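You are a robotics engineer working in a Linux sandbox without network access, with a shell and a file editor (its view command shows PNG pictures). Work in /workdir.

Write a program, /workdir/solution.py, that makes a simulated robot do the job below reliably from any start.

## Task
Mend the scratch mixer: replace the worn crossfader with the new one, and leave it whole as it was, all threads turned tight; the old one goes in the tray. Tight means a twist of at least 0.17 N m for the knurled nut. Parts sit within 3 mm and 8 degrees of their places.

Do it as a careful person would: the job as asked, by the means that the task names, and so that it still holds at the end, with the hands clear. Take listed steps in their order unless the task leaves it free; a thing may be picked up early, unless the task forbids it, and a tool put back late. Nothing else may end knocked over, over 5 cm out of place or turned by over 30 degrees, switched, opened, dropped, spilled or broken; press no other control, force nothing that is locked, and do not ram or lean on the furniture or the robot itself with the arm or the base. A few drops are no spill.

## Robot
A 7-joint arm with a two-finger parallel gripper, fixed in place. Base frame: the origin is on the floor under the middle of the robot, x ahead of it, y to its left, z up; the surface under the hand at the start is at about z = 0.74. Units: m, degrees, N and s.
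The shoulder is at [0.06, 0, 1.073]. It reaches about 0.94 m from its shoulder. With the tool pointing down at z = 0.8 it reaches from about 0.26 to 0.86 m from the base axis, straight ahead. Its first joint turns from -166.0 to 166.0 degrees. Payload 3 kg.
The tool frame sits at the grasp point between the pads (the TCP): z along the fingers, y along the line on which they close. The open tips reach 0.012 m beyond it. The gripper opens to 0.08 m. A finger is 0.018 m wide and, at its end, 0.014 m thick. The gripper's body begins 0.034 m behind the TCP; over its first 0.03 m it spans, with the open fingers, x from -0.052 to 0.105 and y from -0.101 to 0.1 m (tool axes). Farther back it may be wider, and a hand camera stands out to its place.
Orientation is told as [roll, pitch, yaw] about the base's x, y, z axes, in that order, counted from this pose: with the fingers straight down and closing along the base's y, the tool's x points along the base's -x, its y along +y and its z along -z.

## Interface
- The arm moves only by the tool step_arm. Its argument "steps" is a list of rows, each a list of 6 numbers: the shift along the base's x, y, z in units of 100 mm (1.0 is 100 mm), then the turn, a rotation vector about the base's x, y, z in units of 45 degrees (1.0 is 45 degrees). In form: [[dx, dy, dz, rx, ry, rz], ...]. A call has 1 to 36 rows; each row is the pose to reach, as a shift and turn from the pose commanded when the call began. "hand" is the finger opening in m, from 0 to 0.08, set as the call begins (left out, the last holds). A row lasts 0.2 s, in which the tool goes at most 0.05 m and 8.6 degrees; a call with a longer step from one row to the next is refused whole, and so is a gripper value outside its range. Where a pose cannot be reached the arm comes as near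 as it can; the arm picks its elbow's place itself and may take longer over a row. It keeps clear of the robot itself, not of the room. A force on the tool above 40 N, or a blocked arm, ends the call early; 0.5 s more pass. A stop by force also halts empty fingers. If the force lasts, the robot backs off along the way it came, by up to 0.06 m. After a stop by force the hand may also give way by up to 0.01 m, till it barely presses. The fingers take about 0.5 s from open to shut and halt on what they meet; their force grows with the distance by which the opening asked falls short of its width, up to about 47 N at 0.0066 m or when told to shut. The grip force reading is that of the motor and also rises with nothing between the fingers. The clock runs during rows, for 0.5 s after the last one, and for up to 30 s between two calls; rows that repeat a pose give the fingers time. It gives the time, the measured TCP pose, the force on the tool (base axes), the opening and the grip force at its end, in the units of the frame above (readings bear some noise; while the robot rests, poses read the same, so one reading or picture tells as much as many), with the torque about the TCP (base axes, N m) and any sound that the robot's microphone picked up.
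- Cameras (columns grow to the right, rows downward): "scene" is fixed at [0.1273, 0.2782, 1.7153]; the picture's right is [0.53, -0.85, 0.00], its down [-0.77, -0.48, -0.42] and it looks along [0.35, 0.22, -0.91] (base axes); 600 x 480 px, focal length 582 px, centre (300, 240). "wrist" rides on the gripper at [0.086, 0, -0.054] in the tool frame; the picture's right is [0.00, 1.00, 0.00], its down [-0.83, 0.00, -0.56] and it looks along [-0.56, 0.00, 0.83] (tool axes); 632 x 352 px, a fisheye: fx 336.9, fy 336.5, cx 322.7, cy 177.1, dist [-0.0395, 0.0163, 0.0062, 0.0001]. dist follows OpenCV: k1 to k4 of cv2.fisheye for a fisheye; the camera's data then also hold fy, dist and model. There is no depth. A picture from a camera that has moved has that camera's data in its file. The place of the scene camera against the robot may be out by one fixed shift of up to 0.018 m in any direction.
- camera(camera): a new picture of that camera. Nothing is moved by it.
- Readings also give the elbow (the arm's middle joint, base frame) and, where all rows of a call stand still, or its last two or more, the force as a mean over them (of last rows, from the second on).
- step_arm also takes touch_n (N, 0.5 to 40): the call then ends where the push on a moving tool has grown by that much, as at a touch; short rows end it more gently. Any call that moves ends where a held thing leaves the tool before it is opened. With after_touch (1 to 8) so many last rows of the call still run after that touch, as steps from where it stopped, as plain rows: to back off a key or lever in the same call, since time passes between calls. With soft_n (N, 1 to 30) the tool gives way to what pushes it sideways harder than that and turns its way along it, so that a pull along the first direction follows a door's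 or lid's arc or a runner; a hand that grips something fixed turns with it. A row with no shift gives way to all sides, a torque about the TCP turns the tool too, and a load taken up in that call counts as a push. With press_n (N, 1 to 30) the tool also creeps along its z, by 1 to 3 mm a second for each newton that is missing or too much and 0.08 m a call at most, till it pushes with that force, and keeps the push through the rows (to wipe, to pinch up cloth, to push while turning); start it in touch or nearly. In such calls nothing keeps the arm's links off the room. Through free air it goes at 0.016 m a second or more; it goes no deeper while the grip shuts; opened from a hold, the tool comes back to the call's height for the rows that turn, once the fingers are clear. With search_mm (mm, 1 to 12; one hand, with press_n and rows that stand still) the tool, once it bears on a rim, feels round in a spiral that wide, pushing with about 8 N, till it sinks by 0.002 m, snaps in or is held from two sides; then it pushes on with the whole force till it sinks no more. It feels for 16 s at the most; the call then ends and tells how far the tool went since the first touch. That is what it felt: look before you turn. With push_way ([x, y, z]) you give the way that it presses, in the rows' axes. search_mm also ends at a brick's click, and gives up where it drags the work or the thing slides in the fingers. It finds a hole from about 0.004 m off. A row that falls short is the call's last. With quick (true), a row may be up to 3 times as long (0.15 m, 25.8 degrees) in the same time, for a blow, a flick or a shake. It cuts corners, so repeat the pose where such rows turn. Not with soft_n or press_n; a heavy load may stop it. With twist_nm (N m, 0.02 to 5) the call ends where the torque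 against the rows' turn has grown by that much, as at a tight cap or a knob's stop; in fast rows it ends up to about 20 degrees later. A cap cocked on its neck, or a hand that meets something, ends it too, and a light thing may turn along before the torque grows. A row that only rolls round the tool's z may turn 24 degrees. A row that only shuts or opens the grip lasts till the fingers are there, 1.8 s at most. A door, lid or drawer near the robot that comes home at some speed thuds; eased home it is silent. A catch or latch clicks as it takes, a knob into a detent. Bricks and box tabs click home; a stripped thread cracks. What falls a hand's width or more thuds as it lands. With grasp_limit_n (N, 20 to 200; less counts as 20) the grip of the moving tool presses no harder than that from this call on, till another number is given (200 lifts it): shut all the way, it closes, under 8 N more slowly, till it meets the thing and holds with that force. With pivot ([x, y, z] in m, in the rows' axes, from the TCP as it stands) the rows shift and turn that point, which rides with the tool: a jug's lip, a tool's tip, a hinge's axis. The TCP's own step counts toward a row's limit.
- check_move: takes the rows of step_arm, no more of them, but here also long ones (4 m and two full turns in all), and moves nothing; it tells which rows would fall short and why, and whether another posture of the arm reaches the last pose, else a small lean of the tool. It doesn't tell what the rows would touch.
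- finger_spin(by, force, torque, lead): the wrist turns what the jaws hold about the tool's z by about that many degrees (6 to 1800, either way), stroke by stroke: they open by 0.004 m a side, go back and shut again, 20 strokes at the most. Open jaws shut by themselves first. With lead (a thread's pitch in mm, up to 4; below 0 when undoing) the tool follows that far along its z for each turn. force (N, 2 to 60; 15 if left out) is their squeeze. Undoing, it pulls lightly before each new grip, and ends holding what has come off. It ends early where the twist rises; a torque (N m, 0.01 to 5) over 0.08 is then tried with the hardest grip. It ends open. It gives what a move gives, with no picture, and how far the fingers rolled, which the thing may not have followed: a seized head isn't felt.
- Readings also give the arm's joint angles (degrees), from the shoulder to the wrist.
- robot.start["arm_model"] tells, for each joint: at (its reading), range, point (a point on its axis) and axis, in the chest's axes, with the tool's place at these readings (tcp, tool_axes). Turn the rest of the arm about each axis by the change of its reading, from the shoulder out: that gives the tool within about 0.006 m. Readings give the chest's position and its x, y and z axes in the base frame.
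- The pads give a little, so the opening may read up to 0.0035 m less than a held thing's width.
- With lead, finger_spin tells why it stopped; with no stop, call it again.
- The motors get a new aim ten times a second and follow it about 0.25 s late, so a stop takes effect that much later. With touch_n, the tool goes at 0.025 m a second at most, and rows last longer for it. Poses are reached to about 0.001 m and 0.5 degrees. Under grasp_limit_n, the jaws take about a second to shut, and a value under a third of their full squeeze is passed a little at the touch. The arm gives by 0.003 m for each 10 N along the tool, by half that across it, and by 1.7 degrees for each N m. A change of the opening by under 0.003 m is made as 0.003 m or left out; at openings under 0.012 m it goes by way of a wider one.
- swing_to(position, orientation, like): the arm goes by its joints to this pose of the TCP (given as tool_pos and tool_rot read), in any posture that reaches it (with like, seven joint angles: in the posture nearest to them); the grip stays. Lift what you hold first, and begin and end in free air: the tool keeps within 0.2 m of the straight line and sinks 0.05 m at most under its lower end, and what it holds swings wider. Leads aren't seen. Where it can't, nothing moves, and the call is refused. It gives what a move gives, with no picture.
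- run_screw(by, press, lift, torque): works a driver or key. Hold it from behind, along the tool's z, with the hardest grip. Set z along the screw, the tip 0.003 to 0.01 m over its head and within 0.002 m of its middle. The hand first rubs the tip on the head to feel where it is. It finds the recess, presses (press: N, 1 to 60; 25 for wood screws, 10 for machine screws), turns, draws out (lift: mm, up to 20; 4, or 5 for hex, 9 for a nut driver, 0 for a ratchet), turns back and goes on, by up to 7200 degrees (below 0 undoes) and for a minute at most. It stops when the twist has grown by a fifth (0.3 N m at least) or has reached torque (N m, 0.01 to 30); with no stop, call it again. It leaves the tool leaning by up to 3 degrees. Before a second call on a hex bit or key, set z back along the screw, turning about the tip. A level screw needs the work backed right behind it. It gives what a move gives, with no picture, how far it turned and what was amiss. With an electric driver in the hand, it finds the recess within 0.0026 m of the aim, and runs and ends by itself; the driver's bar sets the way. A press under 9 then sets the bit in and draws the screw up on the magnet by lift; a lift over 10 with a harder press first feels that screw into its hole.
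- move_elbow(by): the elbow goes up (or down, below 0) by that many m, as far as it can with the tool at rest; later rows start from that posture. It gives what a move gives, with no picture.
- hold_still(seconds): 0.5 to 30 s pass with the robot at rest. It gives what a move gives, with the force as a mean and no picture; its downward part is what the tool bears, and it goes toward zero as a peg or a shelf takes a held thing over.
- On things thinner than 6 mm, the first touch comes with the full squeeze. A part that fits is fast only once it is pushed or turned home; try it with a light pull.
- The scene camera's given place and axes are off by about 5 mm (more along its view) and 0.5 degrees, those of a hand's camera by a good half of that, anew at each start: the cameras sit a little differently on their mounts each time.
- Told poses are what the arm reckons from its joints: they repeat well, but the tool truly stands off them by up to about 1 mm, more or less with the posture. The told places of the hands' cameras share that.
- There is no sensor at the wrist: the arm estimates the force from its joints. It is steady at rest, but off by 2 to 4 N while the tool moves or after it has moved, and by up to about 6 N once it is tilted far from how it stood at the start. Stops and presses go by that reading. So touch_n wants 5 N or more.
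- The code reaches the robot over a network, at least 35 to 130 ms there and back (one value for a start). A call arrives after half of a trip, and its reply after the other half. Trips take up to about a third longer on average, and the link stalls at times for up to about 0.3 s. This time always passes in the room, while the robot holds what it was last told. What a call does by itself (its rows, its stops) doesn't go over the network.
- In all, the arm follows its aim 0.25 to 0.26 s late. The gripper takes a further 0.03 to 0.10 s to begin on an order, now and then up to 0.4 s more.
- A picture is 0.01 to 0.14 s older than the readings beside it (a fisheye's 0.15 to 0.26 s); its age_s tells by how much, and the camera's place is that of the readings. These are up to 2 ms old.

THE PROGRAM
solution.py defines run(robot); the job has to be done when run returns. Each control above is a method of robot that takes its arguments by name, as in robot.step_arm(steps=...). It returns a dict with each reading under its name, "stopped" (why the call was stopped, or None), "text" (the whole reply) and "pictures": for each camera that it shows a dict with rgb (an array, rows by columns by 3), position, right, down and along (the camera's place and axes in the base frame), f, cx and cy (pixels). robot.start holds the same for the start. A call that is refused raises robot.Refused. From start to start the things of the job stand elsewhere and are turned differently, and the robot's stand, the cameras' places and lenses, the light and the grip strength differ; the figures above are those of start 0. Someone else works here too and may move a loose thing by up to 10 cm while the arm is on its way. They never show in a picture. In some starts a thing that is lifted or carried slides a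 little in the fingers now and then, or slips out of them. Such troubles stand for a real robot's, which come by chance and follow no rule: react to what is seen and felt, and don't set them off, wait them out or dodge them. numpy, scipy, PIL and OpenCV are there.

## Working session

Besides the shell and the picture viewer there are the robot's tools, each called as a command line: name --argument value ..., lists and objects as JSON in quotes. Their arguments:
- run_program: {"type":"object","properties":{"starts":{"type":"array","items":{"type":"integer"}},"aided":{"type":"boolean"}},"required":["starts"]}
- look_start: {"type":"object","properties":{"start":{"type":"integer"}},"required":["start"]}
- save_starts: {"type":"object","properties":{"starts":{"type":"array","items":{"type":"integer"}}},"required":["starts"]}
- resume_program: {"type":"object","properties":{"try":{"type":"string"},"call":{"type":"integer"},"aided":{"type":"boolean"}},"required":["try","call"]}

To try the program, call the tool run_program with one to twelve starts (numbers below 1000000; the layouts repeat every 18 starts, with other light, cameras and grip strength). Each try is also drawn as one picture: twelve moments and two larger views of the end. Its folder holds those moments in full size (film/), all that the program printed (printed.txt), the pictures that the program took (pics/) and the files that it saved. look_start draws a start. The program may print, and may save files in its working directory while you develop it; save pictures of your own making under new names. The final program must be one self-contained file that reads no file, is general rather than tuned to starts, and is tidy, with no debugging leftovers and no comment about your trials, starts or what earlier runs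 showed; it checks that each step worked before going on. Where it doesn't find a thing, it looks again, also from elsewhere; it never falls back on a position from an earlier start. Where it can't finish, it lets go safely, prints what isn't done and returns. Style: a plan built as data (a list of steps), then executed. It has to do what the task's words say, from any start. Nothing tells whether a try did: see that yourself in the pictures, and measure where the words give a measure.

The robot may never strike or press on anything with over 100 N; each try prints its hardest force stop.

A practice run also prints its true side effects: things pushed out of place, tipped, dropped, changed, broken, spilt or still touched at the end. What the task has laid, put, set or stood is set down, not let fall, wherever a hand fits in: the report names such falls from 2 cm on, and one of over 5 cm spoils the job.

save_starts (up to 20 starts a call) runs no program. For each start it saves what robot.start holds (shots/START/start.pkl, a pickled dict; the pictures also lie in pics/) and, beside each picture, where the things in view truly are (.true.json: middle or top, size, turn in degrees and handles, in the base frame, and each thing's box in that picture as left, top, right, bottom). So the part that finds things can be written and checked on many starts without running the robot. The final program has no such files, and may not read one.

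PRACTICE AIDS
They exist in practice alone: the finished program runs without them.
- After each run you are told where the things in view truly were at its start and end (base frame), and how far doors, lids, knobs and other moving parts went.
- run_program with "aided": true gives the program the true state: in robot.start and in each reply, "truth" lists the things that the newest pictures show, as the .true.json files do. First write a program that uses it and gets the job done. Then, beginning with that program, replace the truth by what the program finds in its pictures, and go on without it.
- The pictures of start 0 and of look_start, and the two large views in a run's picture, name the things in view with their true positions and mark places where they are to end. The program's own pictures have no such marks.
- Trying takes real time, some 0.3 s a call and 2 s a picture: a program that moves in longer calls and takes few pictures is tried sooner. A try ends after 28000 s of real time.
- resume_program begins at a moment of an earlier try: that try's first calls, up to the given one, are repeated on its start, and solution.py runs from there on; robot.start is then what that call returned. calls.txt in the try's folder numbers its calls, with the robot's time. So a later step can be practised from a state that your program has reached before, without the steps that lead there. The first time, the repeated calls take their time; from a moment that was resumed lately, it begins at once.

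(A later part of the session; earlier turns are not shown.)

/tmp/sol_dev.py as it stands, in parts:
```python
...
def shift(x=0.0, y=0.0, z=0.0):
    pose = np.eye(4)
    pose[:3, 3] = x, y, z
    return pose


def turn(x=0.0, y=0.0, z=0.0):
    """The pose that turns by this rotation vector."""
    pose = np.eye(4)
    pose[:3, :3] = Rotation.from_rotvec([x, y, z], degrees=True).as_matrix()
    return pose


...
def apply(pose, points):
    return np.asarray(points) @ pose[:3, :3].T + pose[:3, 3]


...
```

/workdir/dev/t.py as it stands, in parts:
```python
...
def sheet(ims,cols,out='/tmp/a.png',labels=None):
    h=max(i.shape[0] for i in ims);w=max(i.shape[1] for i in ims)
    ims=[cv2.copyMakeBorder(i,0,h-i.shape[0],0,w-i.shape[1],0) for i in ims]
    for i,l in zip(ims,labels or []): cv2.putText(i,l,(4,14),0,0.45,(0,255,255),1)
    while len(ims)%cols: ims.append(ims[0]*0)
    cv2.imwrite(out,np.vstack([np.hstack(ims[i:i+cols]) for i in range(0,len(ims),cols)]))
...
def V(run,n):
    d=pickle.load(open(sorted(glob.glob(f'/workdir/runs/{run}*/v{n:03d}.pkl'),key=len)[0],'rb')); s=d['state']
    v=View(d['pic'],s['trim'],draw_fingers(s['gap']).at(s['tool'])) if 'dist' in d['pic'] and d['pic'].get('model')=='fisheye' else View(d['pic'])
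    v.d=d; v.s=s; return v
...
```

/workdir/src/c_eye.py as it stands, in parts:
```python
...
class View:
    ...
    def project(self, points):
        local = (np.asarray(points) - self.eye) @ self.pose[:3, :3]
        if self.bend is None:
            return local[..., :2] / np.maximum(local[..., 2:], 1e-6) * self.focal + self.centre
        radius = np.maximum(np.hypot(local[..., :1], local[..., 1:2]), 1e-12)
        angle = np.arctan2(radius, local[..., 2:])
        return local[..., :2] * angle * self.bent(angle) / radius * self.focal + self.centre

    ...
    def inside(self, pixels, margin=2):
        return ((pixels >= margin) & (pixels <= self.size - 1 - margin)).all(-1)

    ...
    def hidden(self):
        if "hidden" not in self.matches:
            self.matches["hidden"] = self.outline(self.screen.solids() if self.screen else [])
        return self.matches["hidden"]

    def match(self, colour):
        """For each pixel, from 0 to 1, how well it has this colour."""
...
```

```bash
cd /workdir && sed '/===== undo the left/q' runs/046_start1002/log.txt | grep -E "=====|SETBACK|(sightings|shows) new fader" | cut -c1-250 | head -50
```

```text
[  0    0.0] ===== find the mixer, the tray and the new fader
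[ 32   41.5] sightings new fader [('0.43', '(612.0 471.8 748.0 yaw -104.5 tilt 47.0)'), ('0.42', '(538.0 452.0 803.0 yaw -99.0 tilt 47.0)'), ('0.42', '(538.0 452.0 803.0 yaw -99.2 tilt 47.0)'), ('0.42', '(405.5 468.4 821.0 yaw -55.2 tilt 47.0)'), ('0
[ 32   41.5] sightings new fader [('0.50', '(595.4 519.7 748.0 yaw -77.9 tilt 47.0)'), ('0.41', '(373.1 489.1 821.0 yaw 13.9 tilt 47.0)'), ('0.38', '(535.4 472.0 803.0 yaw -77.6 tilt 47.0)'), ('0.33', '(450.0 491.9 804.8 yaw 11.9 tilt 0.0)')]
[ 35   59.3] sightings new fader [('0.37', '(575.0 515.0 749.8 yaw 102.1 tilt 0.0)'), ('0.32', '(554.3 460.3 804.8 yaw 87.8 tilt 0.0)')]
[ 35   59.3] shows new fader False 0.31 ['0.37', '0.32', '0.31', '0.26'] (595.4 519.7 748.0 yaw -77.9 tilt 47.0) TRUE d=[195.2, 276.2, 3.9] yaw -145.0 tilt 90
[ 38   62.8] sightings new fader [('0.43', '(558.7 459.5 804.8 yaw 102.2 tilt 0.0)'), ('0.36', '(486.5 538.2 803.0 yaw 13.7 tilt 47.0)'), ('0.34', '(490.5 572.5 748.0 yaw 13.8 tilt 47.0)')]
[ 41   68.5] sightings new fader [('0.32', '(524.5 466.1 803.0 yaw 15.6 tilt 47.0)')]
[ 41   68.5] shows new fader False 0.31 ['0.32', '0.22'] (595.4 519.7 748.0 yaw -77.9 tilt 47.0) TRUE d=[195.2, 276.2, 3.9] yaw -145.0 tilt 90
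[ 44   71.9] sightings new fader []
[ 44   71.9] shows new fader False 0.44 [] (595.4 519.7 748.0 yaw -77.9 tilt 47.0) TRUE d=[195.2, 276.2, 3.9] yaw -145.0 tilt 90
[ 47   75.8] sightings new fader [('0.35', '(554.0 487.6 804.8 yaw 129.5 tilt 0.0)')]
[ 50   84.8] sightings new fader []
[ 50   84.8] shows new fader False 0.29 [] (595.4 519.7 748.0 yaw -77.9 tilt 47.0) TRUE d=[195.2, 276.2, 3.9] yaw -145.0 tilt 90
[ 52   88.8] sightings new fader [('0.43', '(370.2 488.2 821.0 yaw 14.1 tilt 47.0)'), ('0.34', '(493.7 396.8 803.0 yaw -43.6 tilt 47.0)')]
[ 55   98.7] sightings new fader []
[ 55   98.7] shows new fader False 0.27 [] (595.4 519.7 748.0 yaw -77.9 tilt 47.0) TRUE d=[195.2, 276.2, 3.9] yaw -145.0 tilt 90
[ 58  103.5] sightings new fader [('0.32', '(476.7 444.0 804.8 yaw 101.4 tilt 0.0)')]
[ 58  103.5] shows new fader False 0.36 ['0.32', '0.18'] (595.4 519.7 748.0 yaw -77.9 tilt 47.0) TRUE d=[195.2, 276.2, 3.9] yaw -145.0 tilt 90
[ 60  108.9] sightings new fader [('0.44', '(609.5 481.8 748.0 yaw -100.7 tilt 47.0)'), ('0.42', '(536.6 451.3 803.0 yaw -97.3 tilt 47.0)'), ('0.39', '(422.9 492.1 803.0 yaw -90.0 tilt 47.0)'), ('0.38', '(404.9 468.6 821.0 yaw -46.6 tilt 47.0)'), ('0
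[ 63  120.7] sightings new fader []
[ 63  120.7] shows new fader False 0.32 [] (595.4 519.7 748.0 yaw -77.9 tilt 47.0) TRUE d=[195.2, 276.2, 3.9] yaw -145.0 tilt 90
[ 66  124.8] sightings new fader []
[ 66  124.8] shows new fader False 0.35 [] (595.4 519.7 748.0 yaw -77.9 tilt 47.0) TRUE d=[195.2, 276.2, 3.9] yaw -145.0 tilt 90
[ 68  129.7] sightings new fader []
[ 72  135.4] sightings new fader [('0.66', '(397.7 232.9 751.0 yaw -144.9 tilt 90.0)'), ('0.41', '(557.6 441.3 806.0 yaw -62.5 tilt 90.0)'), ('0.38', '(469.7 423.1 803.0 yaw -1.1 tilt 47.0)')]
[ 75  141.8] sightings new fader [('0.68', '(398.9 234.3 751.0 yaw -145.1 tilt 90.0)')]
[ 75  141.8] shows new fader True 0.18 ['0.68', '0.59'] (398.9 234.3 751.0 yaw -145.1 tilt 90.0) TRUE d=[0.1, 0.5, 0.0] yaw -145.0 tilt 90
[ 75  141.8] ===== pull off the cap
[ 90  164.9] ===== undo the right nut
[121  248.5] !!!!! SETBACK the right nut slipped out of the fingers
[137  271.8] !!!!! SETBACK the fingers met something on their way to the right nut
[169  323.5] !!!!! SETBACK the right nut slipped out of the fingers
[247  441.5] !!!!! SETBACK the right nut does not stay upright
[325  555.1] ===== stand the new fader up
[332  568.8] sightings new fader [('0.69', '(398.8 234.1 751.0 yaw -145.0 tilt 90.0)')]
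[332  568.8] shows new fader True 0.69 ['0.69', '0.59'] (398.8 234.1 751.0 yaw -145.0 tilt 90.0) TRUE d=[0.0, 0.4, 0.0] yaw -145.0 tilt 90
[335  571.9] shows new fader True 0.79 [] (398.4 233.6 751.0 yaw -145.0 tilt 90.0) TRUE d=[-0.4, -0.1, 0.0] yaw -145.0 tilt 90
[348  595.1] shows new fader True 0.77 [] (335.8 250.5 751.0 yaw 60.0 tilt 90.0) TRUE d=[-0.5, 0.5, 0.0] yaw 60.0 tilt 90
[351  598.5] sightings new fader [('0.79', '(336.1 249.9 751.0 yaw 60.1 tilt 90.0)')]
[351  598.5] shows new fader True 0.79 ['0.79', '0.71'] (336.1 249.9 751.0 yaw 60.1 tilt 90.0) TRUE d=[-0.1, -0.2, 0.0] yaw 60.0 tilt 90
[354  601.4] shows new fader True 0.79 [] (336.1 249.6 751.0 yaw 60.2 tilt 90.0) TRUE d=[-0.2, -0.5, 0.0] yaw 60.0 tilt 90
[367  621.6] shows new fader True 0.79 [] (329.4 224.4 751.0 yaw 90.3 tilt 89.9) TRUE d=[0.5, -0.5, 0.0] yaw 90.0 tilt 90
[370  623.7] sightings new fader [('0.66', '(329.8 224.7 751.0 yaw 90.2 tilt 90.0)')]
[370  623.7] shows new fader True 0.66 ['0.66', '0.57'] (329.9 224.7 751.0 yaw 90.2 tilt 89.9) TRUE d=[1.0, -0.3, 0.0] yaw 90.0 tilt 90
[373  628.2] shows new fader True 0.79 [] (329.1 224.4 751.0 yaw 90.3 tilt 89.9) TRUE d=[0.2, -0.5, 0.0] yaw 90.0 tilt 90
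[378  637.0] !!!!! SETBACK the new fader slipped out of the fingers
[383  642.2] sightings new fader [('0.79', '(336.8 220.2 751.0 yaw 100.0 tilt 90.0)')]
[383  642.2] shows new fader True 0.22 ['0.79', '0.70'] (336.8 220.2 751.0 yaw 100.0 tilt 90.0) TRUE d=[-0.2, -0.0, 0.0] yaw 100.0 tilt 90
[386  646.7] shows new fader True 0.65 [] (336.3 220.4 751.0 yaw 100.0 tilt 90.0) TRUE d=[-0.7, 0.2, 0.0] yaw 100.0 tilt 90
[399  669.9] shows new fader True 0.79 [] (399.8 -144.8 751.0 yaw 179.8 tilt 89.9) TRUE d=[-0.2, -0.7, 0.0] yaw 180.0 tilt 90
```

```bash
cd /workdir && sed -n '/\[121 .*SETBACK/,/===== stand the new/p' runs/046_start1002/log.txt | grep -E "SETBACK|shows|none of" | cut -c1-170 | sed -E "s/\[('[0-9.]+',? ?)*\] //" | head -50
cat > /tmp/q.py <<'E'
exec(open('/workdir/dev/t.py').read())
ims=[]
for n in (7,8):
    v=V('046_start1002',n); ims.append(np.uint8(np.clip((v.rgb-2)*2.2,0,255))[...,::-1].copy())
    ims.append(np.uint8(255*np.dstack([v.match('black'),v.match('table'),v.match('grey')])))
sheet(ims,2)
E
python3 /tmp/q.py
```

```text
[121  248.5] !!!!! SETBACK the right nut slipped out of the fingers
[126  252.2] shows right nut False 0.32 (493.4 299.9 853.7 yaw -91.0 tilt 0.3) TRUE d=[-86.5, -50.1, 114.2] yaw -155.0 tilt 180
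[132  259.3] shows right nut True 0.29 (579.8 349.6 755.0 yaw 8.1 tilt 180.0) TRUE d=[-0.2, -0.4, 0.5] yaw -155.0 tilt 180
[132  259.3] none of cost 10.23
[135  266.1] shows right nut True 0.55 (579.4 349.8 755.0 yaw -21.3 tilt 180.0) TRUE d=[-0.6, -0.2, 0.5] yaw -155.0 tilt 180
[137  271.8] !!!!! SETBACK the fingers met something on their way to the right nut
[142  276.6] shows right nut True 0.66 (579.7 349.2 755.0 yaw -17.2 tilt 180.0) TRUE d=[-0.3, -0.8, 0.5] yaw -155.0 tilt 180
[142  276.6] none of cost 16.26
[145  283.1] shows right nut True 0.55 (579.5 349.4 755.0 yaw -155.1 tilt 180.0) TRUE d=[-0.5, -0.6, 0.5] yaw -155.0 tilt 180
[158  305.5] shows right nut True 0.65 (518.8 164.9 755.0 yaw -7.7 tilt 179.8) TRUE d=[-0.2, -0.1, 0.5] yaw 0.0 tilt 180
[161  309.1] shows right nut True 0.69 (519.5 164.9 755.0 yaw -7.8 tilt 179.8) TRUE d=[0.5, -0.1, 0.5] yaw 0.0 tilt 180
[161  309.1] none of cost 5.04
[164  314.5] shows right nut True 0.59 (519.5 164.8 755.0 yaw -168.1 tilt 179.8) TRUE d=[0.5, -0.1, 0.5] yaw 0.0 tilt 180
[169  323.5] !!!!! SETBACK the right nut slipped out of the fingers
[174  327.7] shows right nut True 0.16 (520.2 164.3 755.0 yaw 0.3 tilt 180.0) TRUE d=[1.2, -0.7, 0.5] yaw 8.0 tilt 180
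[174  327.7] none of cost 8.91
[177  332.4] shows right nut True 0.60 (519.4 164.5 755.0 yaw 3.4 tilt 180.0) TRUE d=[0.4, -0.5, 0.5] yaw 8.0 tilt 180
[190  353.9] shows right nut True 0.71 (579.5 124.2 755.0 yaw -123.8 tilt 180.0) TRUE d=[-0.5, -0.8, 0.5] yaw -117.0 tilt 180
[193  356.7] shows right nut True 0.66 (580.0 124.1 755.0 yaw -119.1 tilt 180.0) TRUE d=[0.0, -0.9, 0.5] yaw -117.0 tilt 180
[193  356.7] none of cost 2.77
[196  360.9] shows right nut True 0.68 (580.1 124.3 755.0 yaw -42.7 tilt 180.0) TRUE d=[0.1, -0.7, 0.5] yaw -117.0 tilt 180
[209  381.5] shows right nut True 0.57 (379.7 165.2 755.0 yaw 15.1 tilt 179.8) TRUE d=[-0.2, 0.2, 0.5] yaw -59.0 tilt 180
[212  383.9] shows right nut True 0.61 (379.9 164.7 755.0 yaw 6.6 tilt 179.8) TRUE d=[-0.1, -0.4, 0.5] yaw -59.0 tilt 180
[212  383.9] none of cost 5.09
[215  389.6] shows right nut True 0.70 (379.2 165.3 755.0 yaw 106.1 tilt 179.8) TRUE d=[-0.7, 0.3, 0.5] yaw -59.0 tilt 180
[228  410.5] shows right nut True 0.59 (579.3 164.5 755.0 yaw -0.5 tilt 179.9) TRUE d=[0.3, -0.5, 0.5] yaw -166.0 tilt 180
[231  412.5] shows right nut True 0.68 (578.9 164.2 755.0 yaw 7.5 tilt 179.9) TRUE d=[-0.1, -0.8, 0.5] yaw -166.0 tilt 180
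[234  417.4] shows right nut True 0.81 (578.6 164.8 755.0 yaw 11.5 tilt 179.9) TRUE d=[-0.4, -0.2, 0.5] yaw -166.0 tilt 180
[247  441.5] shows right nut True 0.51 (326.2 239.8 752.0 yaw -134.0 tilt 90.0) TRUE d=[-0.2, 1.0, 0.1] yaw 45.0 tilt 90
[247  441.5] !!!!! SETBACK the right nut does not stay upright
[252  447.2] shows right nut True 0.72 (326.7 238.8 752.0 yaw -135.2 tilt 90.0) TRUE d=[0.4, 0.1, 0.1] yaw 45.0 tilt 90
[252  447.2] none of cost 2.25
[255  451.4] shows right nut True 0.58 (326.4 238.9 752.0 yaw -135.1 tilt 90.0) TRUE d=[0.1, 0.3, 0.1] yaw 45.0 tilt 90
[268  474.6] shows right nut True 0.66 (416.5 174.3 752.0 yaw 31.9 tilt 90.2) TRUE d=[-0.5, -1.1, -1.0] yaw -148.0 tilt 90
[271  477.8] shows right nut True 0.73 (417.0 174.7 752.0 yaw 32.5 tilt 90.2) TRUE d=[0.0, -0.6, -1.0] yaw -148.0 tilt 90
[271  477.8] none of cost 5.13
[274  481.1] shows right nut True 0.70 (416.4 175.6 752.0 yaw 32.1 tilt 90.2) TRUE d=[-0.6, 0.2, -1.0] yaw -148.0 tilt 90
[287  501.4] shows right nut True 0.75 (577.6 172.9 752.0 yaw -0.1 tilt 89.9) TRUE d=[0.6, 0.3, -0.9] yaw -180.0 tilt 90
[290  503.4] shows right nut True 0.63 (577.2 172.6 752.0 yaw 0.8 tilt 89.9) TRUE d=[0.3, 0.0, -0.9] yaw -180.0 tilt 90
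[290  503.4] none of cost 5.03
[293  506.1] shows right nut True 0.72 (577.2 173.0 752.0 yaw 0.1 tilt 89.9) TRUE d=[0.2, 0.5, -0.9] yaw -180.0 tilt 90
[306  525.4] shows right nut True 0.65 (586.7 212.9 752.0 yaw -0.0 tilt 90.0) TRUE d=[-0.3, 0.4, -1.0] yaw -180.0 tilt 90
[309  527.6] shows right nut True 0.57 (587.0 212.6 752.0 yaw 0.8 tilt 90.0) TRUE d=[0.1, 0.1, -1.0] yaw -180.0 tilt 90
[312  532.2] shows right nut True 0.56 (589.3 212.6 752.0 yaw 0.1 tilt 90.0) TRUE d=[2.3, 0.1, -1.0] yaw -180.0 tilt 90
[325  555.1] shows right nut True 0.68 (600.1 164.4 740.0 yaw 108.3 tilt 0.0) TRUE d=[0.1, -0.6, -0.5] yaw -138.0 tilt 0
```

View /tmp/a.png

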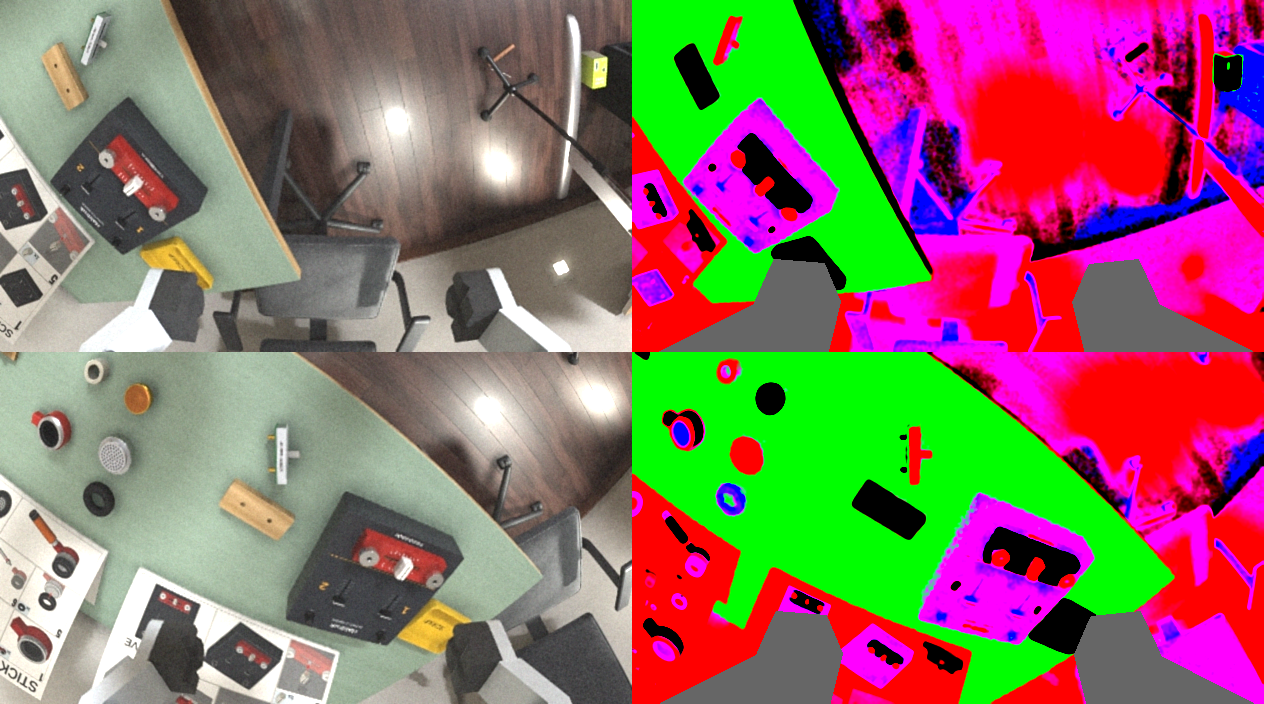

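```bash
cd /workdir && sed -n '/\[145 /,/===== stand the new/p' runs/046_start1002/log.txt | grep -E "none of|chose cost.*tilt 1[0-6][0-9]" | cut -c1-120; grep -B4 "did not get where" runs/046_start1002/log.txt | grep -v view | cut -c1-330 | head -8
cat > /tmp/q.py <<'E'
exec(open('/workdir/dev/t.py').read())
# holder tones over many starts
rows=[]
for run in sorted(glob.glob('/workdir/runs/04[26]_*')+glob.glob('/workdir/runs/038_*')):
    run=run.split('/')[-1]
    for n in (7,8,9):
        v=V(run,n); t=[t for t in v.d['truth'] if t['name']=='spare part holder']
        if not t: continue
        P=apply(shift(*t[0]['centre'])@turn(z=t[0]['yaw']),[(x,y,.007) for x in (-.04,-.01,0,.01,.04) for y in (-.015,0,.015)])
        px=v.project(P)
        if not v.inside(px).all(): continue
        px=np.int32(px.round())
        if v.hidden()[px[:,1],px[:,0]].any(): continue
        rows.append(np.median(v.tones[px[:,1],px[:,0]],0))
rows=np.array(rows); print(len(rows),np.percentile(rows,[0,5,50,95,100],axis=0).round(2), t[0] if t else '')
E
python3 /tmp/q.py
```

```text
[151  292.3] chose cost 1.78 (best 1.78) (519.6 160.0 758.5 yaw 90.0 tilt 124.0) wind -152
[161  309.1] none of cost 5.04
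[174  327.7] none of cost 8.91
[183  341.7] chose cost 3.20 (best 3.20) (574.9 128.2 758.5 yaw -30.0 tilt 124.0) wind 92
[193  356.7] none of cost 2.77
[202  370.1] chose cost 4.37 (best 4.37) (381.1 160.1 758.5 yaw 105.0 tilt 124.0) wind -143
[212  383.9] none of cost 5.09
[221  398.9] chose cost 5.14 (best 5.14) (579.6 160.0 758.5 yaw 90.0 tilt 124.0) wind -150
[232  412.5] chose cost 5.46 (best 5.46) (579.6 158.8 758.5 yaw 97.6 tilt 124.0) wind -143
[240  426.6] chose cost 5.49 (best 5.49) (314.3 250.8 758.5 yaw -45.0 tilt 124.0) wind 51
[252  447.2] none of cost 2.25
[261  460.9] chose cost 5.64 (best 5.64) (423.4 158.1 758.5 yaw 120.0 tilt 124.0) wind -125
[271  477.8] none of cost 5.13
[280  490.4] chose cost 5.36 (best 5.36) (579.6 155.5 758.5 yaw 90.0 tilt 124.0) wind -150
[290  503.4] none of cost 5.03
[299  515.2] chose cost 5.47 (best 5.47) (579.6 195.5 758.5 yaw 90.0 tilt 124.0) wind -154
[310  527.6] chose cost 5.70 (best 5.70) (587.3 195.1 758.5 yaw 90.7 tilt 124.0) wind -153
[318  541.5] chose cost 2.63 (best 2.63) (598.1 171.2 766.0 yaw 105.0 tilt 142.0) wind -136
[416  693.6]    x11  [593.9, 162.5, 821.4] [-0.1, -38.0, 20.0] F [1.6, 1.5, 0.0] gap 73.8 J 13 31 1 142 -4 -31 0 
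[417  693.6] in hand new fader True [0.86, 0.75, 0.75] off [ 0.2  0.  -0. ] [0. 0. 0.] TRUE d=[0.3, 0.5, -0.6] yaw 110.0 tilt 0
[418  694.8]    x3  [594.4, 162.8, 800.3] [-0.1, -37.7, 20.0] F [-0.4, 0.6, -0.9] gap 73.8 J 14 34 1 140 -4 -32 0 out of reach, approached as far as the arm can: row 2 (row 2: joint 6 at its end (1 is at the shoulder); short by 0.009 m and 0.0 degrees)
[418  694.8] !!!!! SETBACK the arm did not get where it was sent
--
[427  703.2]    x11  [594.6, 162.3, 821.1] [0.0, -37.9, 20.1] F [1.0, -1.0, 0.0] gap 73.8 J 15 31 0 141 -6 -30 1 
[428  703.2] in hand new fader True [0.77, 0.46, 0.56] off [ 0.4 -0.8 -1.5] [-0.5  0.1 -0.3] TRUE d=[-0.6, -0.8, 1.1] yaw 110.0 tilt 1
[429  704.5]    x3  [595.4, 163.6, 801.3] [0.0, -37.8, 19.6] F [0.3, 0.8, -0.7] gap 73.8 J 13 34 3 140 -2 -32 -2 out of reach, approached as far as the arm can: row 2 (row 2: joint 6 at its end (1 is at the shoulder); short by 0.012 m and 0.0 degrees)
27 [[-0.09 -0.05  0.49]
 [-0.06 -0.05  0.51]
 [ 0.02 -0.05  0.52]
 [ 0.09 -0.04  0.53]
 [ 0.1  -0.04  0.55]] {'name': 'spare part holder', 'centre': [0.485, 0.26, 0.747], 'size': [0.1, 0.045, 0.014], 'yaw': -90.0, 'tilt': 0, 'foot_top_z': [0.74, 0.754]}
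```

```bash
cd /workdir; ls; ls src old dev; cat build.sh; diff -r src old/src_045 && echo same; wc -l src/*
```

```text
build.sh
dev
old
pics
runs
shots
solution.py
src
start0
dev:
cal0.npy
cals.pkl
conf.py
drag.py
e1.py
e10.py
e11.py
e12.py
e13.py
e2.py
e3.py
e4.py
e5.py
e6.py
e7.py
e8.py
e9.py
edge.py
exp_torque.py
fail.py
hook.py
inject.py
lg.sh
lib.py
maptest.py
meas.py
res.py
show.py
sub.py
t.py
trims.pkl
twist.py
vis.py

old:
final_045.py
src_017
src_023
src_025
src_033
src_035
src_038
src_039
src_042
src_045

src:
a_head.py
b_shapes.py
c_eye.py
d_bench.py
e_arm.py
f_parts.py
g_shop.py
h_hand.py
i_job.py
#!/bin/bash
cd /workdir
if [ "$1" = final ]; then cat src/[a-z]_*.py > solution.py; else cat src/[a-z]_*.py dev/hook.py $1 > solution.py; fi
python3 -c "import ast;ast.parse(open('solution.py').read())" && wc -l solution.py
same
  101 src/a_head.py
  152 src/b_shapes.py
  332 src/c_eye.py
  104 src/d_bench.py
  204 src/e_arm.py
  131 src/f_parts.py
  283 src/g_shop.py
  154 src/h_hand.py
  215 src/i_job.py
 1676 total
```

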